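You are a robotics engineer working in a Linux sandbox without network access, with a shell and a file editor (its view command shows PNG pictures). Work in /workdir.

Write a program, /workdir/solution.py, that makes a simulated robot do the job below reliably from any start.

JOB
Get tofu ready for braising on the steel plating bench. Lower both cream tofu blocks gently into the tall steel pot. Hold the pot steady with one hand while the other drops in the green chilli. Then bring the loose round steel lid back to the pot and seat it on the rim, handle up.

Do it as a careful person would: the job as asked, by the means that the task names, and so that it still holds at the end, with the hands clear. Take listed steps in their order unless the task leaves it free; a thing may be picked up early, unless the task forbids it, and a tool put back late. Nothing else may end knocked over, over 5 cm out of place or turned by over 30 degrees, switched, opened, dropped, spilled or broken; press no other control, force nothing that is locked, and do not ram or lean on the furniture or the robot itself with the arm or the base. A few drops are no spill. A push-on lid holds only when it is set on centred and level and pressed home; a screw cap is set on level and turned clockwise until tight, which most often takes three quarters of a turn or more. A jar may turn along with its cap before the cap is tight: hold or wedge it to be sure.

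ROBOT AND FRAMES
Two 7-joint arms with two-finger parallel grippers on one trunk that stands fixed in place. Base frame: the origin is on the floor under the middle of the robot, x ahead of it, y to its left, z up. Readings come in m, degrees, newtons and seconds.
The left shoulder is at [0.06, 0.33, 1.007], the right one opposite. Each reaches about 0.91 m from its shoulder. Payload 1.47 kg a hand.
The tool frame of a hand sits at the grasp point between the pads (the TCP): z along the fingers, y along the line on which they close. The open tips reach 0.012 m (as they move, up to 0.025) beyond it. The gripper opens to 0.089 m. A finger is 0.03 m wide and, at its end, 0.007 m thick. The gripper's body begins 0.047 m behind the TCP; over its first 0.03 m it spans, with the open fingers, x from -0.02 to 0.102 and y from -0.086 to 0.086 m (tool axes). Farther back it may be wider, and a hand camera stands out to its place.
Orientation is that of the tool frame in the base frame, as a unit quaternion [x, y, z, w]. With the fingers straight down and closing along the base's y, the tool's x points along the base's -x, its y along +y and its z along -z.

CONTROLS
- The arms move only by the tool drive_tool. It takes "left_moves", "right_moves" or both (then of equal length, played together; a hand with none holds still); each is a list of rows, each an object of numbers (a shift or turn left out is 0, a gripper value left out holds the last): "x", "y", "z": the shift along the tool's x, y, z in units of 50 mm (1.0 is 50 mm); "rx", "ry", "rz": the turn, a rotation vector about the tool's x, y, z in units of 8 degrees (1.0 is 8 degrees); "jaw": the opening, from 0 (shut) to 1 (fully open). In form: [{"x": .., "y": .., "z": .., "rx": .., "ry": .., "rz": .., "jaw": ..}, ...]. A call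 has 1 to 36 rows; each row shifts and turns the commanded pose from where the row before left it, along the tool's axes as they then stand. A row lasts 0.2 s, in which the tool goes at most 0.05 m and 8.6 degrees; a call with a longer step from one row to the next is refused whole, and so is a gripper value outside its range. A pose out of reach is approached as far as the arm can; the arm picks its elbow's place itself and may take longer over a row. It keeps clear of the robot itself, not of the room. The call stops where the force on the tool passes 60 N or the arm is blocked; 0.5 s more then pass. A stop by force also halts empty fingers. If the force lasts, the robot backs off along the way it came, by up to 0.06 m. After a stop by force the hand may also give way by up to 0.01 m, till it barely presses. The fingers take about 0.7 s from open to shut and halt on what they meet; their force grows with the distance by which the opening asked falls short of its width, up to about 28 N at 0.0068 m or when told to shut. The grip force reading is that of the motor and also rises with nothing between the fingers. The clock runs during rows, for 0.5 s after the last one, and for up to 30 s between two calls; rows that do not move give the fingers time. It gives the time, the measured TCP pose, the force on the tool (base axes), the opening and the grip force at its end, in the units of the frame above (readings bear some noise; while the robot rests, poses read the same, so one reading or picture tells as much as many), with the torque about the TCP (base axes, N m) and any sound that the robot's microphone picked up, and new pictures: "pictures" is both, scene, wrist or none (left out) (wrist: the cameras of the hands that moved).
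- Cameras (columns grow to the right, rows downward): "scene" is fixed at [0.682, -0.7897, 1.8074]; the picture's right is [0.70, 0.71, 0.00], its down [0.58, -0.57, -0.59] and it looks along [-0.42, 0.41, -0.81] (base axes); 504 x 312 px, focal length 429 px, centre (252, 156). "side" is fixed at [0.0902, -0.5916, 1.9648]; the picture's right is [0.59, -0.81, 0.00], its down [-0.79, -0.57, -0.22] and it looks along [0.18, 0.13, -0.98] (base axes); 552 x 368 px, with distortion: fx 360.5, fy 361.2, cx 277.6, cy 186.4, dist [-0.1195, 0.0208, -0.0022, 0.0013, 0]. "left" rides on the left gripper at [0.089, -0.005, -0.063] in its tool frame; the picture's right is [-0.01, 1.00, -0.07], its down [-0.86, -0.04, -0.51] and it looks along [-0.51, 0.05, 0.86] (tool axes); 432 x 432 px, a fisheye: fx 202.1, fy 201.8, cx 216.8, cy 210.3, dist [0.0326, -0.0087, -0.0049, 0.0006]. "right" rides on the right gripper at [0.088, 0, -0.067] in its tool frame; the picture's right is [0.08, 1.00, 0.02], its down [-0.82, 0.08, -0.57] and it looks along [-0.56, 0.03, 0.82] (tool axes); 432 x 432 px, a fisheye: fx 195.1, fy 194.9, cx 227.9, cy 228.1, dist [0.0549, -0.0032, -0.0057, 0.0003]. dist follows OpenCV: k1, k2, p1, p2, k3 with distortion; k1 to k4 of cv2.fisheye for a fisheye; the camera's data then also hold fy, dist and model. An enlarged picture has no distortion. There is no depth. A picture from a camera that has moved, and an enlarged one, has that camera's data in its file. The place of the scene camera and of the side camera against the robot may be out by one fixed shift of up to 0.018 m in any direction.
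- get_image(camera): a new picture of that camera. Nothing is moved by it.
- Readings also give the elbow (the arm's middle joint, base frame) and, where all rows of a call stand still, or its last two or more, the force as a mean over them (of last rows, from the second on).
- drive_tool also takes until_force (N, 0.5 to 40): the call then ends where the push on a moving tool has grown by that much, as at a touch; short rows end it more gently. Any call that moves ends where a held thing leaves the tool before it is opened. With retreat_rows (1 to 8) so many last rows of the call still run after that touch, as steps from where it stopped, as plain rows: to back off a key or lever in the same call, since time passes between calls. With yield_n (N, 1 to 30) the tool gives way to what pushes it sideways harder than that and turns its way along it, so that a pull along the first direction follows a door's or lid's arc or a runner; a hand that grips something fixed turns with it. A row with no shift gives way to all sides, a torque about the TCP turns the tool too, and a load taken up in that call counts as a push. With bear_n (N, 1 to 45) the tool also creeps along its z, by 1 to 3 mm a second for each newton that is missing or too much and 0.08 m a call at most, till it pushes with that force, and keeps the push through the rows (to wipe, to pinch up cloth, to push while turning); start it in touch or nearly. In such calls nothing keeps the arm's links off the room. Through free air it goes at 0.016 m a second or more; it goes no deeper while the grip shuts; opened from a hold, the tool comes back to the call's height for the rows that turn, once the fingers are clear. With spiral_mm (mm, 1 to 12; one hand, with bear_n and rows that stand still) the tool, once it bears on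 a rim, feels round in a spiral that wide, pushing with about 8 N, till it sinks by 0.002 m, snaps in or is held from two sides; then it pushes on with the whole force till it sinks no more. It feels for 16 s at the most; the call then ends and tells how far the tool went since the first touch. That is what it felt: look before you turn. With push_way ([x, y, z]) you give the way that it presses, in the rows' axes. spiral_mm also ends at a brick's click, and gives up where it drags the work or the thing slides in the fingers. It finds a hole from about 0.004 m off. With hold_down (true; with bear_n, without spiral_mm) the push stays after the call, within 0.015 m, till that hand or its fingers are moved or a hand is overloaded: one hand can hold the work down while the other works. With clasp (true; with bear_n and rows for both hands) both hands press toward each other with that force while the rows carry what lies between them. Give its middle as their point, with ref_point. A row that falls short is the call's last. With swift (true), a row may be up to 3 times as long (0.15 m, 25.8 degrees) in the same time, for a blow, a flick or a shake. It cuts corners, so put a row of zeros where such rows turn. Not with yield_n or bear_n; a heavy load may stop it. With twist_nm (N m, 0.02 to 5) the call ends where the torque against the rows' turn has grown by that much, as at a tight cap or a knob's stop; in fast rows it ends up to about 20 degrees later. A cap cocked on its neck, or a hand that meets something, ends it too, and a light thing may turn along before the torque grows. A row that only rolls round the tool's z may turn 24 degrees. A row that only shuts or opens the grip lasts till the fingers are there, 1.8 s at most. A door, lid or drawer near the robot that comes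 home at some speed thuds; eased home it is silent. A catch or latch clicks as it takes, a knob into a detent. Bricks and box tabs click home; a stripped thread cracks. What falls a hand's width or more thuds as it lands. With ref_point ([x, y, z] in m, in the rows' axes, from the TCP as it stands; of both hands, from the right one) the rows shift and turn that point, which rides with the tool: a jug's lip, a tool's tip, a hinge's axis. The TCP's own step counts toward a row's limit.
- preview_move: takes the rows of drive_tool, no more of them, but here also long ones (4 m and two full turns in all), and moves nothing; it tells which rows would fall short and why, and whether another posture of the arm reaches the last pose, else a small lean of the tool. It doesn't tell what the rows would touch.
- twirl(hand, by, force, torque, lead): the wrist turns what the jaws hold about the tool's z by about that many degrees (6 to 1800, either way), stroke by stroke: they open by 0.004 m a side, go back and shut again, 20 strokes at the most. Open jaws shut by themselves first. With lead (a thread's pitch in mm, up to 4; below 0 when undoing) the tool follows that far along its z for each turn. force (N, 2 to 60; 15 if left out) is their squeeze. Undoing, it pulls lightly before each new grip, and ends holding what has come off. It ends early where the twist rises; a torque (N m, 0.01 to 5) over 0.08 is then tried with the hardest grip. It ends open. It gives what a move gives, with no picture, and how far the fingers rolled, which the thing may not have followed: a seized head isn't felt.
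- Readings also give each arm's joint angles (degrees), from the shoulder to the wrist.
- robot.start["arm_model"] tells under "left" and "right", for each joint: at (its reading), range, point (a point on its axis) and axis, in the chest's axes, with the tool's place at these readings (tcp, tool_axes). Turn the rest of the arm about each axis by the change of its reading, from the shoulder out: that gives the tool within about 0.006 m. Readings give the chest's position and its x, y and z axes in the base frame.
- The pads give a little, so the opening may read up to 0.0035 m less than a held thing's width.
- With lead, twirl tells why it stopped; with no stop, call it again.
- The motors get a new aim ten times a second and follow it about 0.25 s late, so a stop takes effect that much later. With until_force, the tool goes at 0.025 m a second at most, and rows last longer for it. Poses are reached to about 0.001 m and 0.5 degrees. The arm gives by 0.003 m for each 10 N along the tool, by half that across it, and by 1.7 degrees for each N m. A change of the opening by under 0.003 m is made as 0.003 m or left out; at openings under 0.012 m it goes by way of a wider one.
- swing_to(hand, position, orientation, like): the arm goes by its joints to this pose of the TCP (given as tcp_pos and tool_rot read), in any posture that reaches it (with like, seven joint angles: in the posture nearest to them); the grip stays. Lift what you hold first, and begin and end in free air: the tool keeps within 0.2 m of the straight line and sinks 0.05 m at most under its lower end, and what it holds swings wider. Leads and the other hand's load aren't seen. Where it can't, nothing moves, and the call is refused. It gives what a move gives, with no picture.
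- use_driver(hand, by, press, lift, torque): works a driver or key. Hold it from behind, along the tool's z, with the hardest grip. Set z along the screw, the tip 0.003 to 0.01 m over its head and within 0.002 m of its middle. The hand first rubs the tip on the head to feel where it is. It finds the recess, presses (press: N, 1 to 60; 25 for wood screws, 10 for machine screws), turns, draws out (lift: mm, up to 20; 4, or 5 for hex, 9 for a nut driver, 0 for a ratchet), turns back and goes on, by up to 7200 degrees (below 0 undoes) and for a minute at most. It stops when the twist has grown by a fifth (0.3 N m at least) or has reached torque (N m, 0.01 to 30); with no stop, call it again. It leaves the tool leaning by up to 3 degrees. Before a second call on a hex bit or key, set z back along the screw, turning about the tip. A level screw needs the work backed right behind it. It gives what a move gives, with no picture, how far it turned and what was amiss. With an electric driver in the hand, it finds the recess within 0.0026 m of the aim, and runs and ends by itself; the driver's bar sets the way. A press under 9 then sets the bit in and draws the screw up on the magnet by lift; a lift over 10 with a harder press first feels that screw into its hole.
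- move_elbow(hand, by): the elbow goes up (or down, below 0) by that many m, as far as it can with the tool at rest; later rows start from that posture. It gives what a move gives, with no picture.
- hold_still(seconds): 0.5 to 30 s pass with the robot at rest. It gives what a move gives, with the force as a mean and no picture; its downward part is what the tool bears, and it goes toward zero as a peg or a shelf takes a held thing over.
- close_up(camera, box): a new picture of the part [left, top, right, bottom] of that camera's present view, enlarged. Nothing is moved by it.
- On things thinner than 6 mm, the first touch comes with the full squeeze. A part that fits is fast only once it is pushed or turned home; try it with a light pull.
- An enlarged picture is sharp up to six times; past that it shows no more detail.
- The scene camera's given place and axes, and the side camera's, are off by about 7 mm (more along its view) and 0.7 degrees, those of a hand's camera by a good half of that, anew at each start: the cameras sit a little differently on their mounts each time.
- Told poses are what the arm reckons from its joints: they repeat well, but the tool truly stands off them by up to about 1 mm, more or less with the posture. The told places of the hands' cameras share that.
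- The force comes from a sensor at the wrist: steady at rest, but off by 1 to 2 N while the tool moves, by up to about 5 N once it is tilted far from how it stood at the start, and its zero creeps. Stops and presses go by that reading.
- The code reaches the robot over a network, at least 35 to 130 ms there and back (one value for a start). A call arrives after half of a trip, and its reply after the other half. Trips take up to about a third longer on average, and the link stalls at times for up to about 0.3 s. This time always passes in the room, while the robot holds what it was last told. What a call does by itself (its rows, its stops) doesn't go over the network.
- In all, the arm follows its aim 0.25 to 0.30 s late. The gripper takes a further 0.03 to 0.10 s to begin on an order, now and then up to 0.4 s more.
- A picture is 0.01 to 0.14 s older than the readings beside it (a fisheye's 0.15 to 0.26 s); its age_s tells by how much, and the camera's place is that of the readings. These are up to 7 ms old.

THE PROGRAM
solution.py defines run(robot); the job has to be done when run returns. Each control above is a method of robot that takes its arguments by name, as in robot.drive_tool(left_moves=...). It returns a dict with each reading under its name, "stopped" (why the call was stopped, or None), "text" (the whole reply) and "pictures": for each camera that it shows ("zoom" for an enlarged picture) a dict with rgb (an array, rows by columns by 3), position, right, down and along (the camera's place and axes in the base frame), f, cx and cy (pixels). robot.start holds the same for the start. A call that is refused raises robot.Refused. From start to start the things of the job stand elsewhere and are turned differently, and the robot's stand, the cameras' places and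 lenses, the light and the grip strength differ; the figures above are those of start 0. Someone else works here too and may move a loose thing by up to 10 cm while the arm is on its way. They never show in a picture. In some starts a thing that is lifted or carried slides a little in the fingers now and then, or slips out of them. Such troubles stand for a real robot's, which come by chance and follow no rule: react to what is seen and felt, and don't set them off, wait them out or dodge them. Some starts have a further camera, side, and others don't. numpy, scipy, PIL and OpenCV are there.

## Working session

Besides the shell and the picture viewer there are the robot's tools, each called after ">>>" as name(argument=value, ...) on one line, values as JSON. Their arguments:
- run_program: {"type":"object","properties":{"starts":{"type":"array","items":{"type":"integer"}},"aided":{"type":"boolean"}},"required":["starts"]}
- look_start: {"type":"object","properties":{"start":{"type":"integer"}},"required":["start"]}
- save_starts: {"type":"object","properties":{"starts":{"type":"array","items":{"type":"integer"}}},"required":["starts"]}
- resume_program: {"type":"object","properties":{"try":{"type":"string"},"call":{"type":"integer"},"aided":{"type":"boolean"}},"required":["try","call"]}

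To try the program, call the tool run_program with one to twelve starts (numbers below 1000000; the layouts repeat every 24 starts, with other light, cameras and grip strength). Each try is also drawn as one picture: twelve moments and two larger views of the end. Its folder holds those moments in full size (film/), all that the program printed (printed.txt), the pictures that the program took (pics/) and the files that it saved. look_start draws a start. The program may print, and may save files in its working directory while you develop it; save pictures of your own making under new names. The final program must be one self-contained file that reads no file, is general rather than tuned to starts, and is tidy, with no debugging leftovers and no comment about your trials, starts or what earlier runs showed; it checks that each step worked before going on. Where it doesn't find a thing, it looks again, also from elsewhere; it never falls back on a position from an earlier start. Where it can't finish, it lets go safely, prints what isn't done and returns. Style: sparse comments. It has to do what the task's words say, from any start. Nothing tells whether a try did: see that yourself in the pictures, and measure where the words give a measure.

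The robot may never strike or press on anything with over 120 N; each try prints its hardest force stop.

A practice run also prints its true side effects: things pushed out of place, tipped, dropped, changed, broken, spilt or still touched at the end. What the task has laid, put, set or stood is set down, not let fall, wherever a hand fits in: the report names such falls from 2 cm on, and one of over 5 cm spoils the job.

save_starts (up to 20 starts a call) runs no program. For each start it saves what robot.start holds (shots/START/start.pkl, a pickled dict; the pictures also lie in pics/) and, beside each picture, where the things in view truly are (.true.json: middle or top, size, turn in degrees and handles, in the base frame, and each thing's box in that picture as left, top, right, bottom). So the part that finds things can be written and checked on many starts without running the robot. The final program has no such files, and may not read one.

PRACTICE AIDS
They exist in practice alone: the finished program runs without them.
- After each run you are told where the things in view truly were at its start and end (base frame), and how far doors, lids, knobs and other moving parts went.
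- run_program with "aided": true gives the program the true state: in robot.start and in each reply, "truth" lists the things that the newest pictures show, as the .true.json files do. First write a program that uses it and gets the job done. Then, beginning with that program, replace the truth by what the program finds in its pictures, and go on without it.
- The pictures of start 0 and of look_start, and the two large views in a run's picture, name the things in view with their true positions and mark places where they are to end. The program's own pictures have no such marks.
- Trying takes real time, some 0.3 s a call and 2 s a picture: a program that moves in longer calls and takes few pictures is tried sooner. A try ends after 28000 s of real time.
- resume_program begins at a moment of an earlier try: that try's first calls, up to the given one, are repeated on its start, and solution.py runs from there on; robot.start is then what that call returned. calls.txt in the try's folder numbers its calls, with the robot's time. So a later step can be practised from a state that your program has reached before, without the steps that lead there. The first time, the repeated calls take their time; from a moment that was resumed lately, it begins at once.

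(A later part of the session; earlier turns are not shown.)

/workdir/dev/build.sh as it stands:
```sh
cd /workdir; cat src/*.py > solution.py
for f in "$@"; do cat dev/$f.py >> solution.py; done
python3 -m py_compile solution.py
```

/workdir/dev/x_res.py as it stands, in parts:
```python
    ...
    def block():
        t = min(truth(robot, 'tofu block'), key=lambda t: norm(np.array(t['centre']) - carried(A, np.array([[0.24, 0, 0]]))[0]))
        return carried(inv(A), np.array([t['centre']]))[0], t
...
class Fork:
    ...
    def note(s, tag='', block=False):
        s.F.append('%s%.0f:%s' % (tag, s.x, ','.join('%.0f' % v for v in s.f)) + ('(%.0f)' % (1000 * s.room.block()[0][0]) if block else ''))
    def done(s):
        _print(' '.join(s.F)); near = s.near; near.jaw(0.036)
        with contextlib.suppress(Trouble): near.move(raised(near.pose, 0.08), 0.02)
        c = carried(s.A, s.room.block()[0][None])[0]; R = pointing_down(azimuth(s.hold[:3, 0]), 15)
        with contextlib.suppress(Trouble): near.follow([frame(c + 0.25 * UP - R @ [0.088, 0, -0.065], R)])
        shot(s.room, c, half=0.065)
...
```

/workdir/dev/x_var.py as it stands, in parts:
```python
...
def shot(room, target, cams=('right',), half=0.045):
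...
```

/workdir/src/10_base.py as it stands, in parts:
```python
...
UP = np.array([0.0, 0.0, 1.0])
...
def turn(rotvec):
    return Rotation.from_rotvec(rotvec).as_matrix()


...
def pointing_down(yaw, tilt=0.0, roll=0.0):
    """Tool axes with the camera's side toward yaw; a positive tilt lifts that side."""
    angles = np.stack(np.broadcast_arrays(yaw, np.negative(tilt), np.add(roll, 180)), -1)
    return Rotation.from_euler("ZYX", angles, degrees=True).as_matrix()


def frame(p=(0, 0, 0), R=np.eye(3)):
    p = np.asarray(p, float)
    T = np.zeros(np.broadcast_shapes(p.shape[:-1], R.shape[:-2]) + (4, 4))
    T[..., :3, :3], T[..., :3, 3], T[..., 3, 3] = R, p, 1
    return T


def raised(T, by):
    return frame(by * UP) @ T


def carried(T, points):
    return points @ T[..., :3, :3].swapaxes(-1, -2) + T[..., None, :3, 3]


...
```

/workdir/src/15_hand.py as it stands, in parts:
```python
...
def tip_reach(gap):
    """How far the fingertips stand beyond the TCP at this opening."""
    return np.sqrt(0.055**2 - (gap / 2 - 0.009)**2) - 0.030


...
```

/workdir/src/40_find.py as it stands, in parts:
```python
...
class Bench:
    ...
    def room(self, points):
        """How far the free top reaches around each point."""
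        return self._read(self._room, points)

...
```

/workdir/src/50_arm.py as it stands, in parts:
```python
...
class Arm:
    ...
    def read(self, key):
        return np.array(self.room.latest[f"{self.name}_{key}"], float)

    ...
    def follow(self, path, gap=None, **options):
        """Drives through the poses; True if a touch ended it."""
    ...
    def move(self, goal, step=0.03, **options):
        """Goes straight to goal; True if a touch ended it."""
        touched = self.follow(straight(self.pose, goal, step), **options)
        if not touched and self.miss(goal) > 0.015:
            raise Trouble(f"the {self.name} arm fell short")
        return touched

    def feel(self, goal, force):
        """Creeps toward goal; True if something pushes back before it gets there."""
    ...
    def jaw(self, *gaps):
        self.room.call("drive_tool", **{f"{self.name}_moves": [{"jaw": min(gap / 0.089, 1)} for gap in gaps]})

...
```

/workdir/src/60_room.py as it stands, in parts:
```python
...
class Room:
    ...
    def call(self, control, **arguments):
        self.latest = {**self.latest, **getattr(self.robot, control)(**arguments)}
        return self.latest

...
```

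View /workdir/v/a.png

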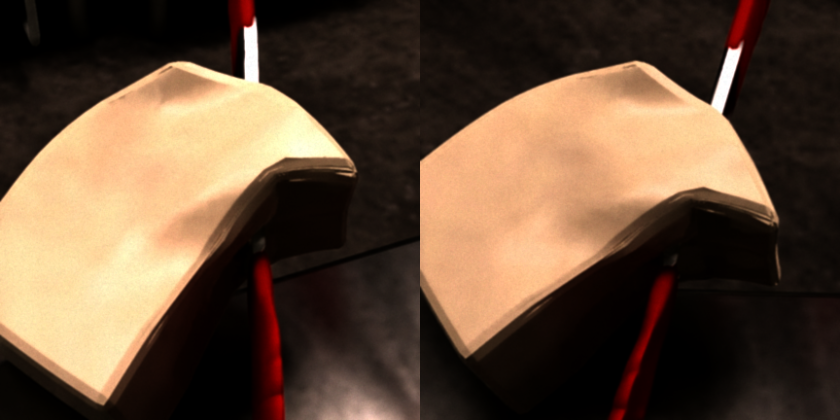

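```bash
cd /workdir; cat > dev/x_v.py <<'E'

def variant(room, hold, A):
    k = Fork(room, hold, A); near, far = room.near, room.far
    def mark(tag): k.F.append('%s%s' % (tag, (1000 * room.block()[0]).round().astype(int).tolist()))
    def rise(d): far.move(raised(far.pose, d), 0.006); A[2, 3] += d
    x0 = k.x; near.jaw(0.03); k.go(raised(hold, 0.11)); rise(0.035); near.jaw(0.004)
    for depth in (-50, -20, 0, 20): k.go(k.at(200, depth, y=-28, tilt=0, gap=4), 0.006 if depth > -20 else 0.03)
    k.note(); k.go(k.at(200, -50, y=-28, tilt=0, gap=4)); mark('p')
    rise(-0.02); mark('b'); shot(room, carried(A, np.array([[0.19, 0, 0]]))[0], half=0.06)
    near.jaw(0.016); k.go(k.at(x0, -35, tilt=10)); k.go(k.at(x0, 22, tilt=10)); near.jaw(0.012)
    for x in range(160, 290, 10):
        k.go(k.at(x, 22, tilt=10), 0.005); k.note()
        if k.f[0] > 30: break
    k.done()
E
bash dev/build.sh hooks x_var x_res x_v
```

```text
(no output)
```

>>> resume_program(try="048_start132", call=13, aided=true)

```text
start 132: the program ran to its end; ended at 71 s after 33 calls; force stops 0; side effects: tongs was pushed out of place; tongs is still touched; tongs/arm is still touched; picture: runs/059_start132/film.png
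truly, at the start (base frame, m): tofu block middle [0.508, -0.411, 0.844]; soup pot middle [0.401, -0.507, 0.919], turned -47.0 degrees; tofu block middle [0.612, -0.323, 0.845]; chilli middle [0.673, -0.225, 0.839], turned -160.0 degrees; pot lid middle [0.1, -0.675, 0.849], turned -179.0 degrees
truly, at the end (base frame, m): tofu block middle [0.508, -0.411, 0.844]; soup pot middle [0.401, -0.507, 0.919], turned -47.0 degrees; tofu block middle [0.509, -0.183, 0.865]; chilli middle [0.673, -0.225, 0.839], turned -160.0 degrees; pot lid middle [0.1, -0.675, 0.849], turned -179.0 degrees; tongs middle [0.536, -0.099, 0.899], turned -61.0 degrees; side plate middle [0.751, -0.065, 0.864], turned 169.0 degrees; side plate middle [0.751, -0.065, 0.853], turned -50.0 degrees; side plate middle [0.752, -0.065, 0.842], turned 164.0 degrees; induction plate heat dial middle [0.618, -0.539, 0.866], turned to 210.0 degrees (shut 210.0, open 0.0); rice bowl middle [0.893, 0.053, 0.867], turned -26.0 degrees; rice bowl middle [0.893, 0.053, 0.853], turned 174.0 degrees; sizzle board middle [0.939, -0.177, 0.937], turned 169.0 degrees; sizzle board middle [0.938, -0.177, 0.913], turned 169.0 degrees; sizzle board middle [0.938, -0.178, 0.889], turned 169.0 degrees; sizzle board middle [0.938, -0.178, 0.865], turned 169.0 degrees
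truly, parts that move: induction plate heat dial turns from 210 (shut) to 0 (open) degrees: 210 at the start, 210 to 210 on the way, 210 at the end
201:0,-2,3 p[197, -19, -14] b[196, -19, -13] 158:4,-0,0 168:7,-1,1 177:11,-2,0 186:15,-2,1 194:24,-1,2 208:27,-0,2 216:33,-0,2
end [227. -14. -17.] sides [73. 47. 72. 41.] top 0.072
```

View /workdir/runs/059_start132/strip.png

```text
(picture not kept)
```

```bash
cd /workdir; cat > dev/x_v.py <<'E'

def variant(room, hold, A):
    k = Fork(room, hold, A); near, far = room.near, room.far
    def mark(tag): k.F.append('%s%s' % (tag, (1000 * room.block()[0]).round().astype(int).tolist()))
    x0 = k.x; k.go(k.at(x0, -35)); near.jaw(0.001)
    for x in (170, 185, 195, 202, 209, 216, 223, 235, 250, 268):
        y = 9.4 + 0.22 * x
        k.go(k.at(x, -21, y=y, tilt=45, gap=1)); near.move(k.at(x, -10, y=y, tilt=45, gap=1), 0.001, until_force=1.0) if 0 else None
        R = A[:3, :3] @ pointing_down(180, 25)
        def low(z): return frame(carried(A, np.array([[x, y, z]]) / 1000)[0] - R @ [-0.015, 0, tip_reach(0.001)], R)
        k.go(low(21)); k.go(low(2), 0.001, until_force=1.0)
        k.F.append('%d:%.1f' % (x, 1000 * (near.pose - low(0))[:3, 3] @ A[:3, 2])); k.go(low(24))
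    k.go(k.at(250, -35, tilt=0)); near.jaw(0.014); k.go(k.at(250, 12, tilt=0)); mark('0')
    for x in range(240, 200, -7):
        k.go(k.at(x, 12, tilt=0), 0.005); k.note('', True)
        if k.f[0] < -7: break
    k.done()
E
sed -i '/k.at(x, -21, y=y/d' dev/x_v.py
bash dev/build.sh hooks x_var x_res x_v
```

```text
(no output)
```

>>> resume_program(try="048_start132", call=13, aided=true)

```text
start 132: the program ran to its end; ended at 115 s after 56 calls; force stops 0; side effects: tongs was pushed out of place; tongs is still touched; tongs/arm is still touched; picture: runs/060_start132/film.png
truly, at the start (base frame, m): tofu block middle [0.508, -0.411, 0.844]; soup pot middle [0.401, -0.507, 0.919], turned -47.0 degrees; tofu block middle [0.612, -0.323, 0.845]; chilli middle [0.673, -0.225, 0.839], turned -160.0 degrees; pot lid middle [0.1, -0.675, 0.849], turned -179.0 degrees
truly, at the end (base frame, m): tofu block middle [0.508, -0.411, 0.844]; soup pot middle [0.401, -0.507, 0.919], turned -47.0 degrees; tofu block middle [0.485, -0.128, 0.871]; chilli middle [0.673, -0.225, 0.839], turned -160.0 degrees; pot lid middle [0.1, -0.675, 0.849], turned -179.0 degrees; tongs middle [0.527, -0.086, 0.885], turned -65.0 degrees; side plate middle [0.751, -0.065, 0.864], turned 169.0 degrees; side plate middle [0.751, -0.065, 0.853], turned -50.0 degrees; side plate middle [0.752, -0.065, 0.842], turned 164.0 degrees; induction plate heat dial middle [0.618, -0.539, 0.866], turned to 210.0 degrees (shut 210.0, open 0.0); rice bowl middle [0.893, 0.053, 0.867], turned -26.0 degrees; rice bowl middle [0.893, 0.053, 0.853], turned 174.0 degrees; sizzle board middle [0.939, -0.177, 0.937], turned 169.0 degrees; sizzle board middle [0.938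, -0.177, 0.913], turned 169.0 degrees
truly, parts that move: induction plate heat dial turns from 210 (shut) to 0 (open) degrees: 210 at the start, 210 to 210 on the way, 210 at the end
170:3.6 185:1.7 195:2.6 202:1.2 209:7.0 216:4.9 223:4.7 235:4.1 250:3.5 268:2.0 0[198, -20, -9] 240:-0,0,-0(198) 234:-3,-0,0(196) 227:-4,0,-0(190) 219:-4,1,-0(184) 210:-1,1,-0(173) 205:-1,1,-1(167)
end [163. -19. -13.] sides [70. 47. 72. 48.] top 0.072
```

```bash
cd /workdir; cat > dev/x_v.py <<'E'

def variant(room, hold, A):
    k = Fork(room, hold, A); near, far = room.near, room.far
    x0 = k.x - 8; k.F.append('x0 %.0f' % x0)
    ways = dict(yp=dict(y=9, gap=26), ym=dict(y=-9, gap=26), s=dict(), o=dict(y=-32, gap=4), q=dict(y=13, gap=4))
    for name, way in ways.items():
        way = dict(tilt=20, **way)
        k.go(raised(near.pose, 0.05)); k.go(k.at(245, -35, tilt=0), gap=0.016); k.go(k.at(245, 12, tilt=0)); k.go(k.at(214, 12, tilt=0), 0.005); k.note('B', True)
        k.go(k.at(225, 12, tilt=0)); k.go(k.at(225, -35, tilt=0)); k.go(k.at(x0, -35, **way), gap=way.get('gap', 14) / 1000); k.go(k.at(x0, 18, **way)); k.note(name)
        for x in [*range(148, 200, 7), *range(205, 290, 12)]:
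            k.go(k.at(x, 18, **way), 0.005); k.note()
            if k.f[0] > 9 + 10 * (x > 185): break
        else: break
        k.note('', True); k.go(k.at(k.x - 15, 18, **way))
    k.done()
E
bash dev/build.sh hooks x_var x_res x_v
```

```text
(no output)
```

>>> resume_program(try="048_start132", call=13, aided=true)

```text
start 132: the program ran to its end; ended at 123 s after 84 calls; force stops 0; side effects: tongs was pushed out of place; tongs is still touched; tongs/arm is still touched; picture: runs/061_start132/film.png
truly, at the start (base frame, m): tofu block middle [0.508, -0.411, 0.844]; soup pot middle [0.401, -0.507, 0.919], turned -47.0 degrees; tofu block middle [0.612, -0.323, 0.845]; chilli middle [0.673, -0.225, 0.839], turned -160.0 degrees; pot lid middle [0.1, -0.675, 0.849], turned -179.0 degrees
truly, at the end (base frame, m): tofu block middle [0.508, -0.411, 0.844]; soup pot middle [0.401, -0.507, 0.919], turned -47.0 degrees; tofu block middle [0.52, -0.161, 0.858]; chilli middle [0.673, -0.225, 0.839], turned -160.0 degrees; pot lid middle [0.1, -0.675, 0.849], turned -179.0 degrees; tongs middle [0.536, -0.077, 0.89], turned -55.0 degrees; side plate middle [0.751, -0.065, 0.864], turned 169.0 degrees; side plate middle [0.751, -0.065, 0.853], turned -50.0 degrees; side plate middle [0.752, -0.065, 0.842], turned 164.0 degrees; induction plate heat dial middle [0.618, -0.539, 0.866], turned to 210.0 degrees (shut 210.0, open 0.0); sizzle board middle [0.939, -0.177, 0.937], turned 169.0 degrees; sizzle board middle [0.938, -0.177, 0.913], turned 169.0 degrees; rice bowl middle [0.893, 0.053, 0.867], turned -26.0 degrees; rice bowl middle [0.893, 0.053, 0.853], turned 174.0 degrees; sizzle board middle [0.938, -0.178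, 0.889], turned 169.0 degrees; sizzle board middle [0.938, -0.178, 0.865], turned 169.0 degrees
truly, parts that move: induction plate heat dial turns from 210 (shut) to 0 (open) degrees: 210 at the start, 210 to 210 on the way, 210 at the end
x0 107 B216:-1,1,-1(175) yp108:-4,-4,16 143:1,0,2 158:4,-0,0 161:5,-1,0 168:7,-1,1 175:9,-2,1 181:12,-2,2 181:12,-2,2(220) B213:-2,-0,1(176) ym107:0,0,-0 148:1,0,0 155:1,0,-0 161:1,0,0 169:3,0,1 174:5,-1,1 180:10,0,2 180:10,0,2(216) B214:-2,-0,1(176) s107:-0,0,0 148:1,-0,0 155:1,0,0 162:1,0,0 168:3,0,1 174:6,-1,2 180:10,-1,3 180:10,-1,3(218) B214:-2,-0,1(177) o107:0,0,0 147:0,0,0 156:1,-0,0 161:0,-0,0 169:1,-1,1 176:3,-1,1 182:4,-2,2 190:5,-2,1 196:5,-2,2 205:4,-2,1 219:1,-2,1 229:1,-2,1 241:0,-2,0 254:0,-1,0 264:0,-1,0 274:0,-0,0 283:-0,-0,-0
end [208.   3. -14.] sides [73. 46. 70. 42.] top 0.059
```

```bash
cd /workdir; cat > dev/x_v.py <<'E'

def variant(room, hold, A):
    k = Fork(room, hold, A); near, far = room.near, room.far
    def mark(tag): k.F.append('%s%s' % (tag, (1000 * room.block()[0]).round().astype(int).tolist()))
    x0 = k.x
    k.go(raised(near.pose, 0.05)); k.go(k.at(245, -35, tilt=0), gap=0.016); k.go(k.at(245, 12, tilt=0)); k.go(k.at(216, 12, tilt=0), 0.005); mark('B')
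    k.go(k.at(225, 12, tilt=0)); k.go(k.at(225, -30, tilt=0)); near.jaw(0.001)
    for s in (-1, 1):
        for x in (187, 155):
            k.go(k.at(x, -25, y=-16 * s, tilt=0, gap=1))
            for y, z in [(-16, -2), (-5, -2), (-3, 3), (0, 7), (13, 5), (13, -5)]:
                k.go(k.at(x, -z, y=y * s, tilt=0, gap=1), 0.003); k.F.append(','.join('%.0f' % v for v in k.f[1:]))
            k.go(k.at(x, -25, y=13 * s, tilt=0, gap=1)); mark('w')
        shot(room, carried(A, np.array([[0.17, 0, 0]]))[0], half=0.05)
    near.jaw(0.016); k.go(k.at(x0, -35, tilt=20)); k.go(k.at(x0, 18, tilt=20)); near.jaw(0.012)
    for x in range(150, 290, 10):
        k.go(k.at(x, 20, tilt=20), 0.005); k.note()
        if k.f[0] > 25: break
    k.done()
E
bash dev/build.sh hooks x_var x_res x_v
```

```text
(no output)
```

>>> resume_program(try="048_start132", call=13, aided=true)

```text
start 132: the program ran to its end; ended at 107 s after 64 calls; force stops 1, the hardest at 67 N; side effects: tongs was pushed out of place; tongs is still touched; tongs/arm is still touched; picture: runs/062_start132/film.png
truly, at the start (base frame, m): tofu block middle [0.508, -0.411, 0.844]; soup pot middle [0.401, -0.507, 0.919], turned -47.0 degrees; tofu block middle [0.612, -0.323, 0.845]; chilli middle [0.673, -0.225, 0.839], turned -160.0 degrees; pot lid middle [0.1, -0.675, 0.849], turned -179.0 degrees
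truly, at the end (base frame, m): tofu block middle [0.508, -0.411, 0.844]; soup pot middle [0.401, -0.507, 0.919], turned -47.0 degrees; tofu block middle [0.476, -0.155, 0.857]; chilli middle [0.673, -0.225, 0.839], turned -160.0 degrees; pot lid middle [0.1, -0.675, 0.849], turned -179.0 degrees; tongs middle [0.521, -0.088, 0.877], turned -74.0 degrees; side plate middle [0.751, -0.065, 0.864], turned 169.0 degrees; side plate middle [0.751, -0.065, 0.853], turned -50.0 degrees; side plate middle [0.752, -0.065, 0.842], turned 164.0 degrees; induction plate heat dial middle [0.618, -0.539, 0.866], turned to 210.0 degrees (shut 210.0, open 0.0); rice bowl middle [0.893, 0.053, 0.867], turned -26.0 degrees; rice bowl middle [0.893, 0.053, 0.853], turned 174.0 degrees; rice bowl middle [0.404, -0.427, 0.641], turned -9.0 degrees
truly, parts that move: induction plate heat dial turns from 210 (shut) to 0 (open) degrees: 210 at the start, 210 to 210 on the way, 210 at the end
B[181, -19, -11] 2,2 4,3 3,3 1,2 1,2 -3,13 w[189, -26, -9] 0,0 1,0 3,-1 3,-2 3,1 -1,13 w[185, -43, -9] 2,5 1,3 -0,1 0,0 0,-0 0,1 w[185, -45, -8] -2,10 -6,17 -6,15 -0,2 0,-0 0,-0 w[187, -39, -8] the right arm fell short e is now the measured one 115:-1,-2,4 149:12,1,18 162:21,1,29 174:27,3,38
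end [189. -36. -20.] sides [71. 47. 72. 48.] top 0.054
```

```bash
cd /workdir; cat > dev/x_v.py <<'E'

def variant(room, hold, A):
    k = Fork(room, hold, A); near, far = room.near, room.far
    way = dict(depth=26, tilt=max(k.tilt - 15, 0))
    k.go(k.at(k.x, **way)); near.jaw(0.009); k.note('', True)
    k.go(k.at(265, **way), 0.032); k.note('', True)
    if k.f[0] < 25: k.go(k.at(295, **way), 0.006); k.note()
    k.done()
E
bash dev/build.sh hooks x_var x_res x_v
```

```text
(no output)
```

>>> resume_program(try="048_start132", call=13, aided=true)

```text
start 132: the program ran to its end; ended at 47 s after 13 calls; force stops 0; side effects: tongs was pushed out of place; tongs is still touched; tongs/arm is still touched; picture: runs/063_start132/film.png
truly, at the start (base frame, m): tofu block middle [0.508, -0.411, 0.844]; soup pot middle [0.401, -0.507, 0.919], turned -47.0 degrees; tofu block middle [0.612, -0.323, 0.845]; chilli middle [0.673, -0.225, 0.839], turned -160.0 degrees; pot lid middle [0.1, -0.675, 0.849], turned -179.0 degrees
truly, at the end (base frame, m): tofu block middle [0.508, -0.411, 0.844]; soup pot middle [0.401, -0.507, 0.919], turned -47.0 degrees; tofu block middle [0.519, -0.188, 0.859]; chilli middle [0.673, -0.225, 0.839], turned -160.0 degrees; pot lid middle [0.1, -0.675, 0.849], turned -179.0 degrees; tongs middle [0.54, -0.096, 0.885], turned -57.0 degrees; side plate middle [0.751, -0.065, 0.864], turned 169.0 degrees; side plate middle [0.751, -0.065, 0.853], turned -50.0 degrees; side plate middle [0.752, -0.065, 0.842], turned 164.0 degrees; induction plate heat dial middle [0.618, -0.539, 0.866], turned to 210.0 degrees (shut 210.0, open 0.0); sizzle board middle [0.939, -0.177, 0.937], turned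 169.0 degrees; rice bowl middle [0.893, 0.053, 0.867], turned -26.0 degrees; sizzle board middle [0.938, -0.177, 0.913], turned 169.0 degrees; rice bowl middle [0.893, 0.053, 0.853], turned 174.0 degrees; sizzle board middle [0.938, -0.178, 0.889], turned 169.0 degrees; sizzle board middle [0.938, -0.178, 0.865], turned 169.0 degrees
truly, parts that move: induction plate heat dial turns from 210 (shut) to 0 (open) degrees: 210 at the start, 210 to 210 on the way, 210 at the end
115:0,-0,-0(198) the right arm fell short 227:50,-3,2(266)
end [232.  -6.  -6.] sides [72. 48. 74. 39.] top 0.062
```

```bash
cd /workdir; cat > dev/x_v.py <<'E'

def variant(room, hold, A):
    near, far = room.near, room.far; clamp = far.pose; M = []
    def mark(tag): M.append('%s%s' % (tag, (1000 * room.block()[0]).round().astype(int).tolist()))
    far.jaw(0.06); far.move(clamp @ frame(-0.07 * UP)); mark('0')
    rolled = [raised(A @ frame(R=turn([np.radians(a), 0, 0])) @ inv(A) @ hold, -0.007) for a in range(0, 56, 5)]
    near.follow(rolled); M.append(str(near.read('ft_force'))); shot(room, carried(A, np.array([[0.19, 0, 0]]))[0], ('scene',), 0.08)
    room.call('hold_still', seconds=2); near.follow(rolled[::-1] + [hold]); mark('r'); shot(room, carried(A, np.array([[0.19, 0, 0]]))[0], ('scene',), 0.08)
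    far.feel(clamp, 5); far.jaw(0.0)
    k = Fork(room, hold, A); k.F = M
    for x in range(150, 295, 10):
        k.go(k.at(x, 24, tilt=5), 0.005); k.note()
        if k.f[0] > 25: break
    k.done()
E
bash dev/build.sh hooks x_var x_res x_v
```

```text
(no output)
```

>>> resume_program(try="048_start132", call=13, aided=true)

```text
start 132: the program ran to its end; ended at 73 s after 29 calls; force stops 0; side effects: tongs was pushed out of place; tongs is still touched; tongs/arm is still touched; picture: runs/064_start132/film.png
truly, at the start (base frame, m): tofu block middle [0.508, -0.411, 0.844]; soup pot middle [0.401, -0.507, 0.919], turned -47.0 degrees; tofu block middle [0.612, -0.323, 0.845]; chilli middle [0.673, -0.225, 0.839], turned -160.0 degrees; pot lid middle [0.1, -0.675, 0.849], turned -179.0 degrees
truly, at the end (base frame, m): tofu block middle [0.508, -0.411, 0.844]; soup pot middle [0.401, -0.507, 0.919], turned -47.0 degrees; tofu block middle [0.507, -0.191, 0.858]; chilli middle [0.673, -0.225, 0.839], turned -160.0 degrees; pot lid middle [0.1, -0.675, 0.849], turned -179.0 degrees; tongs middle [0.535, -0.1, 0.884], turned -61.0 degrees; side plate middle [0.751, -0.065, 0.864], turned 169.0 degrees; side plate middle [0.751, -0.065, 0.853], turned -50.0 degrees; side plate middle [0.752, -0.065, 0.842], turned 164.0 degrees; induction plate heat dial middle [0.618, -0.539, 0.866], turned to 210.0 degrees (shut 210.0, open 0.0); rice bowl middle [0.893, 0.053, 0.867], turned -26.0 degrees; rice bowl middle [0.893, 0.053, 0.853], turned 174.0 degrees; sizzle board middle [0.939, -0.177, 0.937], turned 169.0 degrees; sizzle board middle [0.938, -0.177, 0.913], turned 169.0 degrees; rice bowl middle [0.404, -0.427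, 0.641], turned -9.0 degrees; sizzle board middle [0.938, -0.178, 0.889], turned 169.0 degrees
truly, parts that move: induction plate heat dial turns from 210 (shut) to 0 (open) degrees: 210 at the start, 210 to 210 on the way, 210 at the end
0[198, -21, -2] [-0.3  0.2 -1.1] r[199, -20, -2] 149:1,0,0 158:4,-0,1 168:7,-1,0 177:11,-1,0 187:16,-2,0 194:25,-1,1 210:24,-1,2 215:31,-1,2
end [231. -19.  -7.] sides [71. 47. 73. 40.] top 0.056
```

```bash
cd /workdir; cat > dev/x_v.py <<'E'

def variant(room, hold, A):
    k = Fork(room, hold, A); near = room.near
    way = dict(depth=24, tilt=max(k.tilt - 15, 0))
    k.go(k.at(k.x, **way)); near.jaw(0.010)
    for x in range(175, 295, 8):
        k.go(k.at(x, **way), 0.005); k.note()
        if k.f[0] > 10 and x > 185:
            near.jaw(0.0); k.F.append('b%.0f/%.0f' % (1000 * near.gap, k.f[0])); near.jaw(0.010); k.F.append('%.0f' % k.f[0])
        if k.f[0] > 35: break
    k.done()
E
bash dev/build.sh hooks x_var x_res x_v
```

```text
(no output)
```

>>> resume_program(try="048_start132", call=13, aided=true)

```text
start 132: the program ran to its end; ended at 92 s after 27 calls; force stops 1, the hardest at 74 N; side effects: tongs was pushed out of place; tongs is still touched; tongs/arm is still touched; picture: runs/065_start132/film.png
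truly, at the start (base frame, m): tofu block middle [0.508, -0.411, 0.844]; soup pot middle [0.401, -0.507, 0.919], turned -47.0 degrees; tofu block middle [0.612, -0.323, 0.845]; chilli middle [0.673, -0.225, 0.839], turned -160.0 degrees; pot lid middle [0.1, -0.675, 0.849], turned -179.0 degrees
truly, at the end (base frame, m): tofu block middle [0.508, -0.411, 0.844]; soup pot middle [0.401, -0.507, 0.919], turned -47.0 degrees; tofu block middle [0.521, -0.238, 0.895]; chilli middle [0.673, -0.225, 0.839], turned -160.0 degrees; pot lid middle [0.1, -0.675, 0.849], turned -179.0 degrees; tongs middle [0.537, -0.127, 0.918], turned -60.0 degrees; side plate middle [0.751, -0.065, 0.864], turned 169.0 degrees; side plate middle [0.751, -0.065, 0.853], turned -50.0 degrees; side plate middle [0.752, -0.065, 0.842], turned 164.0 degrees; induction plate heat dial middle [0.618, -0.539, 0.866], turned to 210.0 degrees (shut 210.0, open 0.0); rice bowl middle [0.404, -0.427, 0.641], turned -9.0 degrees; rice bowl middle [0.404, -0.426, 0.627], turned -127.0 degrees; rice bowl middle [0.404, -0.427, 0.613], turned -150.0 degrees; sizzle board middle [0.939, -0.177, 0.937], turned 169.0 degrees; sizzle board middle [0.938, -0.177, 0.913], turned 169.0 degrees; sizzle board middle [0.938, -0.178, 0.889], turned 169.0 degrees
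truly, parts that move: induction plate heat dial turns from 210 (shut) to 0 (open) degrees: 210 at the start, 210 to 210 on the way, 210 at the end
171:8,-1,0 180:12,-2,0 188:18,-2,1 b4/17 7 202:23,-0,1 b5/23 6 215:30,-1,2 b6/30 7 222:43,-2,4 b4/42 8 the right arm fell short 234:56,-3,5 b3/55 56
end [269. -22.  43.] sides [56. 49. 70. 51.] top 0.099
```

>>> resume_program(try="048_start133", call=12, aided=true)

```text
start 133: the program ran to its end; ended at 108 s after 45 calls; force stops 0; side effects: tongs was pushed out of place; tongs is still touched; tongs/arm is still touched; picture: runs/066_start133/film.png
truly, at the start (base frame, m): tofu block middle [0.549, -0.29, 0.831]; soup pot middle [0.422, -0.47, 0.906], turned -57.0 degrees; tofu block middle [0.632, -0.193, 0.832]; chilli middle [0.596, -0.1, 0.826], turned 159.0 degrees; pot lid middle [0.188, -0.627, 0.836], turned -142.0 degrees
truly, at the end (base frame, m): tofu block middle [0.549, -0.29, 0.831]; soup pot middle [0.422, -0.47, 0.906], turned -57.0 degrees; tofu block middle [0.476, -0.199, 0.834]; chilli middle [0.596, -0.1, 0.826], turned 159.0 degrees; pot lid middle [0.188, -0.627, 0.836], turned -142.0 degrees; tongs middle [0.542, -0.059, 0.887], turned -94.0 degrees; side plate middle [0.743, 0.11, 0.851], turned 177.0 degrees; side plate middle [0.743, 0.109, 0.84], turned -41.0 degrees; side plate middle [0.744, 0.11, 0.829], turned 172.0 degrees; induction plate heat dial middle [0.677, -0.4, 0.853], turned to 210.0 degrees (shut 210.0, open 0.0); rice bowl middle [0.385, -0.29, 0.628], turned 98.0 degrees; rice bowl middle [0.86, 0.228, 0.854], turned -17.0 degrees; rice bowl middle [0.86, 0.227, 0.84], turned -177.0 degrees; sizzle board middle [0.766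, 0.012, 0.614], turned -99.0 degrees; rice bowl middle [0.385, -0.29, 0.614], turned -21.0 degrees; sizzle board middle [0.929, -0.001, 0.9], turned 171.0 degrees
truly, parts that move: induction plate heat dial turns from 210 (shut) to 0 (open) degrees: 210 at the start, 210 to 210 on the way, 210 at the end
175:-1,-0,1 183:-0,-1,1 191:-0,-0,1 198:3,-1,0 205:6,-1,0 211:13,-1,0 b5/12 4 227:16,0,1 b8/14 4 235:18,-0,3 b7/18 6 246:23,-0,7 b7/17 4 256:16,1,6 b7/15 4 259:16,1,7 b7/15 4 265:17,0,4 b5/16 4 273:20,0,3 b7/17 2 281:16,-1,2 b6/15 6 287:17,-1,-0 b6/18 7
end [303.  -1.   6.] sides [110.  69. 105.   0.] top 0.039
```

```bash
cd /workdir; cat runs/043_start3/printed.txt | head -c 300; cat > dev/x_v.py <<'E'

def variant(room, hold, A):
    k = Fork(room, hold, A); near, far = room.near, room.far
    way = dict(depth=22, tilt=max(k.tilt - 20, 0))
    k.go(k.at(k.x, **way)); near.jaw(0.010); k.note('', True)
    k.go(k.at(240, **way), 0.036); k.note('', True)
    if k.f[0] < 8: k.go(k.at(290, **way), 0.006); k.note()
    k.done()
E
bash dev/build.sh hooks x_var x_res x_v
```

```text
193:-0 230:10 290:6 292:8
landed 0.038 0.004 sides [75. 48. 69. 53.] top 0.856
```

>>> resume_program(try="048_start133", call=12, aided=true)

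```text
start 133: the program ran to its end; ended at 50 s after 13 calls; force stops 0; side effects: tongs was pushed out of place; tongs is still touched; tongs/arm is still touched; picture: runs/067_start133/film.png
truly, at the start (base frame, m): tofu block middle [0.549, -0.29, 0.831]; soup pot middle [0.422, -0.47, 0.906], turned -57.0 degrees; tofu block middle [0.632, -0.193, 0.832]; chilli middle [0.596, -0.1, 0.826], turned 159.0 degrees; pot lid middle [0.188, -0.627, 0.836], turned -142.0 degrees
truly, at the end (base frame, m): tofu block middle [0.549, -0.29, 0.831]; soup pot middle [0.422, -0.47, 0.906], turned -57.0 degrees; tofu block middle [0.495, -0.157, 0.842]; chilli middle [0.596, -0.1, 0.826], turned 159.0 degrees; pot lid middle [0.188, -0.627, 0.836], turned -142.0 degrees; tongs middle [0.548, -0.051, 0.889], turned -91.0 degrees; side plate middle [0.743, 0.11, 0.851], turned 177.0 degrees; side plate middle [0.743, 0.109, 0.84], turned -41.0 degrees; side plate middle [0.744, 0.11, 0.829], turned 172.0 degrees; induction plate heat dial middle [0.677, -0.4, 0.853], turned to 210.0 degrees (shut 210.0, open 0.0); side plate middle [0.608, -0.158, 0.661], turned -118.0 degrees; side plate middle [0.608, -0.159, 0.65], turned 159.0 degrees; side plate middle [0.608, -0.158, 0.639], turned 147.0 degrees; side plate middle [0.609, -0.157, 0.629], turned -96.0 degrees; side plate middle [0.608, -0.158, 0.618], turned -69.0 degrees; side plate middle [0.608, -0.158, 0.607], turned 69.0 degrees
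truly, parts that move: induction plate heat dial turns from 210 (shut) to 0 (open) degrees: 210 at the start, 210 to 210 on the way, 210 at the end
164:-1,-0,0(240) 230:14,-1,1(271)
end [259.   9.  -3.] sides [54. 67. 56. 60.] top 0.055
```

```bash
cd /workdir; cat > dev/x_v.py <<'E'

def variant(room, hold, A):
    k = Fork(room, hold, A); near, far = room.near, room.far
    way = dict(depth=24, tilt=max(k.tilt - 20, 0), gap=30)
    near.jaw(0.03); x = 180
    k.go(k.at(k.x, **way))
    for attempt, s in enumerate((1, -1, 1, -1)):
        k.go(k.at(x, **way)); k.go(k.at(x, y=11 * s, **way), 0.004); k.note('|')
        while x < 290 and k.f[0] < 7 + attempt:
            x += 5 if k.f[0] > 1.5 or x < 230 else 12; k.go(k.at(x, y=11 * s, **way), 0.005); k.note()
        if x >= 290: break
        shot(room, carried(A, np.array([[0.21, 0, 0]]))[0], half=0.04)
        while k.f[0] > 1.5: x -= 6; k.go(k.at(x, y=11 * s, **way), 0.005)
        x += 6
    k.done()
E
bash dev/build.sh hooks x_var x_res x_v
```

```text
(no output)
```

>>> resume_program(try="048_start133", call=12, aided=true)

```text
start 133: the program ran to its end; ended at 86 s after 54 calls; force stops 0; side effects: tongs was pushed out of place; tongs is still touched; tongs/arm is still touched; picture: runs/068_start133/film.png
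truly, at the start (base frame, m): tofu block middle [0.549, -0.29, 0.831]; soup pot middle [0.422, -0.47, 0.906], turned -57.0 degrees; tofu block middle [0.632, -0.193, 0.832]; chilli middle [0.596, -0.1, 0.826], turned 159.0 degrees; pot lid middle [0.188, -0.627, 0.836], turned -142.0 degrees
truly, at the end (base frame, m): tofu block middle [0.549, -0.29, 0.831]; soup pot middle [0.422, -0.47, 0.906], turned -57.0 degrees; tofu block middle [0.453, -0.227, 0.831]; chilli middle [0.596, -0.1, 0.826], turned 159.0 degrees; pot lid middle [0.188, -0.627, 0.836], turned -142.0 degrees; tongs middle [0.533, -0.053, 0.885], turned -100.0 degrees; side plate middle [0.743, 0.11, 0.851], turned 177.0 degrees; side plate middle [0.743, 0.109, 0.84], turned -41.0 degrees; side plate middle [0.744, 0.11, 0.829], turned 172.0 degrees; induction plate heat dial middle [0.677, -0.4, 0.853], turned to 210.0 degrees (shut 210.0, open 0.0); side plate middle [0.608, -0.158, 0.661], turned -118.0 degrees; side plate middle [0.608, -0.159, 0.65], turned 159.0 degrees; side plate middle [0.608, -0.158, 0.639], turned 147.0 degrees; side plate middle [0.609, -0.157, 0.629], turned -96.0 degrees; side plate middle [0.608, -0.158, 0.618], turned -69.0 degrees; rice bowl middle [0.385, -0.29, 0.628], turned 98.0 degrees
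truly, parts that move: induction plate heat dial turns from 210 (shut) to 0 (open) degrees: 210 at the start, 210 to 210 on the way, 210 at the end
|181:-0,0,0 184:-1,-0,0 190:-0,-0,0 194:2,1,0 199:3,1,0 204:5,1,0 208:6,-0,0 213:9,-0,0 L |208:2,3,0 212:5,3,-0 217:7,2,0 223:10,2,0 L |217:3,-3,-0 221:5,-2,-0 226:7,-2,1 232:9,-2,0 |226:2,3,-1 230:5,2,-0 236:6,3,-0 246:0,2,0 254:1,2,-0 263:3,1,-1 L 268:-0,0,0 278:-1,-0,1 289:-0,-1,0
end [335. -17.  15.] sides [50. 69. 47. 68.] top 0.034
```

View /workdir/runs/068_start133/strip.png

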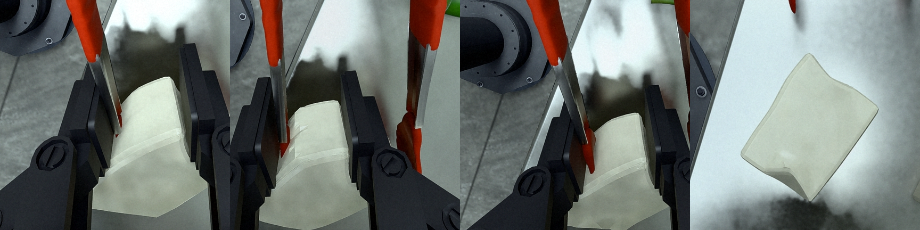

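```bash
cd /workdir; grep truth runs/068_start133/log.txt | grep -o "('tongs'[^)]*)" | uniq; grep -v truth runs/068_start133/log.txt | tail -12 | cut -c1-90 | sed 's/q\[.*//'; cp dev/x_v.py dev/x_v68.py
```

```text
34 75s go/move r[0.479, -0.1333, 0.8548] F[4.2, 6.6, 2.3] g30.8/2.1 
35 76s go/move r[0.4772, -0.1424, 0.8496] F[2.2, 0.7, 0.4] g30.4/1.4 
36 77s go/move r[0.4755, -0.1501, 0.8478] F[2.0, 1.6, 0.2] g30.4/1.8 
37 78s go/move r[0.4734, -0.1597, 0.8489] F[1.7, 4.3, 0.3] g30.4/1.7 
38 79s go/move r[0.4731, -0.1644, 0.8488] F[0.0, 0.8, 0.4] g30.1/0.0 
39 80s go/move r[0.4731, -0.1652, 0.8486] F[0.1, 0.7, 0.1] g30.1/0.0 
40 81s go/move r[0.4701, -0.1765, 0.8499] F[-0.3, 0.6, 0.5] g30.1/0.1 
41 82s go/move r[0.4681, -0.1875, 0.8486] F[-0.5, 0.8, 0.4] g30.1/0.0 
42 83s done/jaw r[0.4681, -0.1876, 0.8485] F[-0.2, 0.6, 0.3] g36.0/0.0 
43 84s done/move r[0.4681, -0.1873, 0.9286] F[0.1, 0.6, 0.4] g36.0/0.0 
44 86s done r[0.4378, -0.293, 0.9951] F[-0.7, 0.2, 0.0] g36.0/0.1 
cpu 0.694385978
```

>>> resume_program(try="040_start3", call=133, aided=true)

```text
start 3: the program ran to its end; ended at 303 s after 51 calls; force stops 0; side effects: tongs was pushed out of place; tongs is still touched; tongs/arm is still touched; picture: runs/069_start3/film.png
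truly, at the start (base frame, m): tofu block middle [0.557, -0.275, 0.833]; soup pot middle [0.424, -0.371, 0.908], turned 125.0 degrees; tofu block middle [0.644, -0.175, 0.833]; chilli middle [0.56, -0.065, 0.828], turned 129.0 degrees; pot lid middle [0.262, -0.527, 0.838], turned 159.0 degrees
truly, at the end (base frame, m): tofu block middle [0.437, -0.34, 0.859]; soup pot middle [0.424, -0.371, 0.908], turned 125.0 degrees; tofu block middle [0.466, -0.165, 0.843]; chilli middle [0.56, -0.065, 0.828], turned 129.0 degrees; pot lid middle [0.262, -0.527, 0.838], turned 159.0 degrees; tongs middle [0.443, -0.049, 0.888], turned -50.0 degrees; induction plate heat dial middle [0.685, -0.386, 0.855], turned to 210.0 degrees (shut 210.0, open 0.0); side plate middle [0.736, 0.074, 0.853], turned 115.0 degrees; side plate middle [0.736, 0.073, 0.842], turned -103.0 degrees; side plate middle [0.738, 0.073, 0.832], turned 110.0 degrees
truly, parts that move: induction plate heat dial turns from 210 (shut) to 0 (open) degrees: 210 at the start, 210 to 210 on the way, 210 at the end
|179:1,-2,-0 184:3,-2,-0 189:4,-2,0 194:5,-2,-0 201:5,-2,0 204:5,-2,-1 209:7,-2,-0 |205:2,2,0 207:5,1,0 212:8,2,0 218:11,2,0 L |207:2,-2,-0 211:4,-2,-0 215:6,-1,-0 220:9,-2,0 |216:4,2,0 219:8,2,1 225:10,2,1
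end [251. -17. -10.] sides [76. 49. 65. 47.] top 0.061
```

View /workdir/runs/069_start3/strip.png

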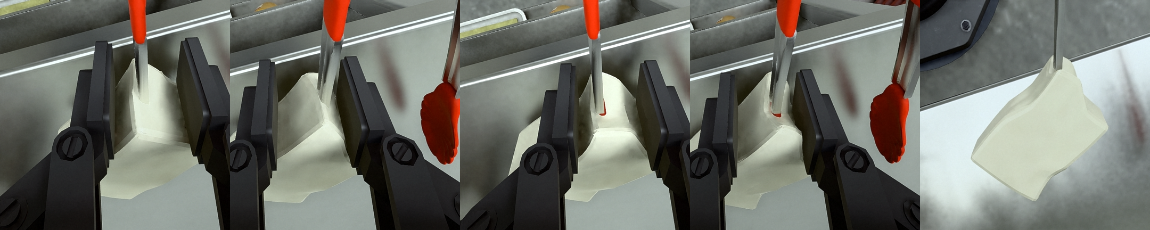

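```bash
cd /workdir; cat > dev/x_v.py <<'E'

def variant(room, hold, A):
    k = Fork(room, hold, A); near, far = room.near, room.far
    way = dict(depth=18, y=0, tilt=max(k.tilt - 20, 0), gap=28)
    near.jaw(0.028); x = k.x
    k.go(k.at(k.x, **way))
    for attempt, (y, depth) in enumerate([(10, 30), (-10, 14), (10, 20), (-10, 30), (10, 14), (-10, 20)] * 2):
        while x < 275 and k.f[0] < 5 + 0.7 * attempt:
            x += 4 if k.f[0] > 1.5 else 8; k.go(k.at(x, **way), 0.005)
        k.note('|')
        if x >= 275: break
        while k.f[0] > 1: x -= 5; k.go(k.at(x, **way), 0.005)
        way.update(y=y, depth=depth); k.go(k.at(x, **way), 0.005); k.note()
    k.done()
E
bash dev/build.sh hooks x_var x_res x_v
```

```text
(no output)
```

>>> resume_program(try="040_start3", call=133, aided=true)

```text
start 3: the program ran to its end; ended at 366 s after 104 calls; force stops 0; side effects: tongs was pushed out of place; tongs is still touched; tongs/arm is still touched; picture: runs/070_start3/film.png
truly, at the start (base frame, m): tofu block middle [0.557, -0.275, 0.833]; soup pot middle [0.424, -0.371, 0.908], turned 125.0 degrees; tofu block middle [0.644, -0.175, 0.833]; chilli middle [0.56, -0.065, 0.828], turned 129.0 degrees; pot lid middle [0.262, -0.527, 0.838], turned 159.0 degrees
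truly, at the end (base frame, m): tofu block middle [0.437, -0.34, 0.859]; soup pot middle [0.424, -0.371, 0.908], turned 125.0 degrees; tofu block middle [0.498, -0.208, 0.834]; chilli middle [0.56, -0.065, 0.828], turned 129.0 degrees; pot lid middle [0.262, -0.527, 0.838], turned 159.0 degrees; tongs middle [0.443, -0.049, 0.89], turned -49.0 degrees; induction plate heat dial middle [0.685, -0.386, 0.855], turned to 210.0 degrees (shut 210.0, open 0.0); side plate middle [0.736, 0.074, 0.853], turned 115.0 degrees; side plate middle [0.736, 0.073, 0.842], turned -103.0 degrees; side plate middle [0.738, 0.073, 0.832], turned 110.0 degrees; induction plate middle [0.87, -0.441, 0.851], turned -131.0 degrees; sizzle plate middle [0.885, -0.455, 0.901], turned 139.0 degrees; bench cloth middle [0.632, -0.619, 0.82], its own corners [[0.729, -0.571, 0.819], [0.728, -0.572, 0.821], [0.594, -0.718, 0.821], [0.597, -0.719, 0.819]], 53% lying open
truly, parts that move: induction plate heat dial turns from 210 (shut) to 0 (open) degrees: 210 at the start, 210 to 210 on the way, 210 at the end
|207:6,-0,0 197:1,-3,1 |208:6,-3,1 200:1,2,-1 |209:8,2,-0 202:1,-3,1 |212:8,-2,1 198:0,2,1 |209:9,2,1 201:1,-2,-1 |219:11,-2,-1 205:1,3,0 |216:11,2,2 L 202:1,-3,1 |221:10,-2,1 207:1,2,0 |226:14,1,1 206:1,-3,0 |246:12,-0,1 222:2,2,1 |274:10,1,4
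end [304. -16.   0.] sides [80. 50. 63. 57.] top 0.044
```

>>> resume_program(try="048_start133", call=12, aided=true)

```text
start 133: the program ran to its end; ended at 170 s after 129 calls; force stops 0; side effects: tongs was pushed out of place; tongs is still touched; tongs/arm is still touched; picture: runs/071_start133/film.png
truly, at the start (base frame, m): tofu block middle [0.549, -0.29, 0.831]; soup pot middle [0.422, -0.47, 0.906], turned -57.0 degrees; tofu block middle [0.632, -0.193, 0.832]; chilli middle [0.596, -0.1, 0.826], turned 159.0 degrees; pot lid middle [0.188, -0.627, 0.836], turned -142.0 degrees
truly, at the end (base frame, m): tofu block middle [0.549, -0.29, 0.831]; soup pot middle [0.422, -0.47, 0.906], turned -57.0 degrees; tofu block middle [0.504, -0.154, 0.84]; chilli middle [0.596, -0.1, 0.826], turned 159.0 degrees; pot lid middle [0.188, -0.627, 0.836], turned -142.0 degrees; tongs middle [0.544, -0.051, 0.887], turned -94.0 degrees; side plate middle [0.743, 0.11, 0.851], turned 177.0 degrees; side plate middle [0.743, 0.109, 0.84], turned -41.0 degrees; side plate middle [0.744, 0.11, 0.829], turned 172.0 degrees; induction plate heat dial middle [0.677, -0.4, 0.853], turned to 210.0 degrees (shut 210.0, open 0.0); side plate middle [0.608, -0.158, 0.661], turned -118.0 degrees; side plate middle [0.608, -0.159, 0.65], turned 159.0 degrees; side plate middle [0.608, -0.158, 0.639], turned 147.0 degrees; side plate middle [0.609, -0.157, 0.629], turned -96.0 degrees; side plate middle [0.608, -0.158, 0.618], turned -69.0 degrees; side plate middle [0.608, -0.158, 0.607], turned 69.0 degrees
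truly, parts that move: induction plate heat dial turns from 210 (shut) to 0 (open) degrees: 210 at the start, 210 to 210 on the way, 210 at the end
|207:6,0,0 192:1,-0,1 |207:6,-1,1 193:-1,0,0 |207:9,-1,0 195:0,-2,0 |217:8,-1,0 199:-1,0,0 |207:9,-1,1 195:-0,-1,-0 |218:9,-1,0 200:-1,1,0 |208:10,-1,1 196:0,-1,1 |223:12,-2,1 204:1,2,-1 |232:11,2,2 208:0,-1,1 |230:11,-2,2 206:1,2,1 |238:13,2,2 214:2,-1,-1 |240:15,-1,1 L 211:0,3,1
end [255.  17.  -7.] sides [56. 61. 50. 60.] top 0.052
```

>>> resume_program(try="048_start132", call=13, aided=true)

```text
start 132: the program ran to its end; ended at 159 s after 122 calls; force stops 0; side effects: tongs was pushed out of place; tongs is still touched; tongs/arm is still touched; picture: runs/072_start132/film.png
truly, at the start (base frame, m): tofu block middle [0.508, -0.411, 0.844]; soup pot middle [0.401, -0.507, 0.919], turned -47.0 degrees; tofu block middle [0.612, -0.323, 0.845]; chilli middle [0.673, -0.225, 0.839], turned -160.0 degrees; pot lid middle [0.1, -0.675, 0.849], turned -179.0 degrees
truly, at the end (base frame, m): tofu block middle [0.508, -0.411, 0.844]; soup pot middle [0.401, -0.507, 0.919], turned -47.0 degrees; tofu block middle [0.503, -0.175, 0.859]; chilli middle [0.673, -0.225, 0.839], turned -160.0 degrees; pot lid middle [0.1, -0.675, 0.849], turned -179.0 degrees; tongs middle [0.531, -0.086, 0.887], turned -62.0 degrees; side plate middle [0.751, -0.065, 0.864], turned 169.0 degrees; side plate middle [0.751, -0.065, 0.853], turned -50.0 degrees; side plate middle [0.752, -0.065, 0.842], turned 164.0 degrees; induction plate heat dial middle [0.618, -0.539, 0.866], turned to 210.0 degrees (shut 210.0, open 0.0); rice bowl middle [0.893, 0.053, 0.867], turned -26.0 degrees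; rice bowl middle [0.893, 0.053, 0.853], turned 174.0 degrees; sizzle board middle [0.939, -0.177, 0.937], turned 169.0 degrees; sizzle board middle [0.938, -0.177, 0.913], turned 169.0 degrees; sizzle board middle [0.938, -0.178, 0.889], turned 169.0 degrees; rice bowl middle [0.404, -0.427, 0.641], turned -9.0 degrees
truly, parts that move: induction plate heat dial turns from 210 (shut) to 0 (open) degrees: 210 at the start, 210 to 210 on the way, 210 at the end
|162:5,-1,-0 148:1,-1,0 |163:6,-2,0 149:0,-0,-0 |171:8,-0,0 156:2,-3,1 |176:9,-3,-0 158:-0,3,1 |176:10,2,1 162:2,-2,-0 |181:10,-3,-1 163:-1,3,1 |181:12,2,1 167:2,-2,1 |182:10,-3,0 164:0,3,-2 |182:11,1,0 168:2,-2,0 |187:12,-3,-0 L 169:-1,3,1 |186:14,1,2 167:0,-1,-0 |195:14,-2,-0 L 172:-1,3,1
end [215. -17. -11.] sides [75. 48. 69. 42.] top 0.058
```

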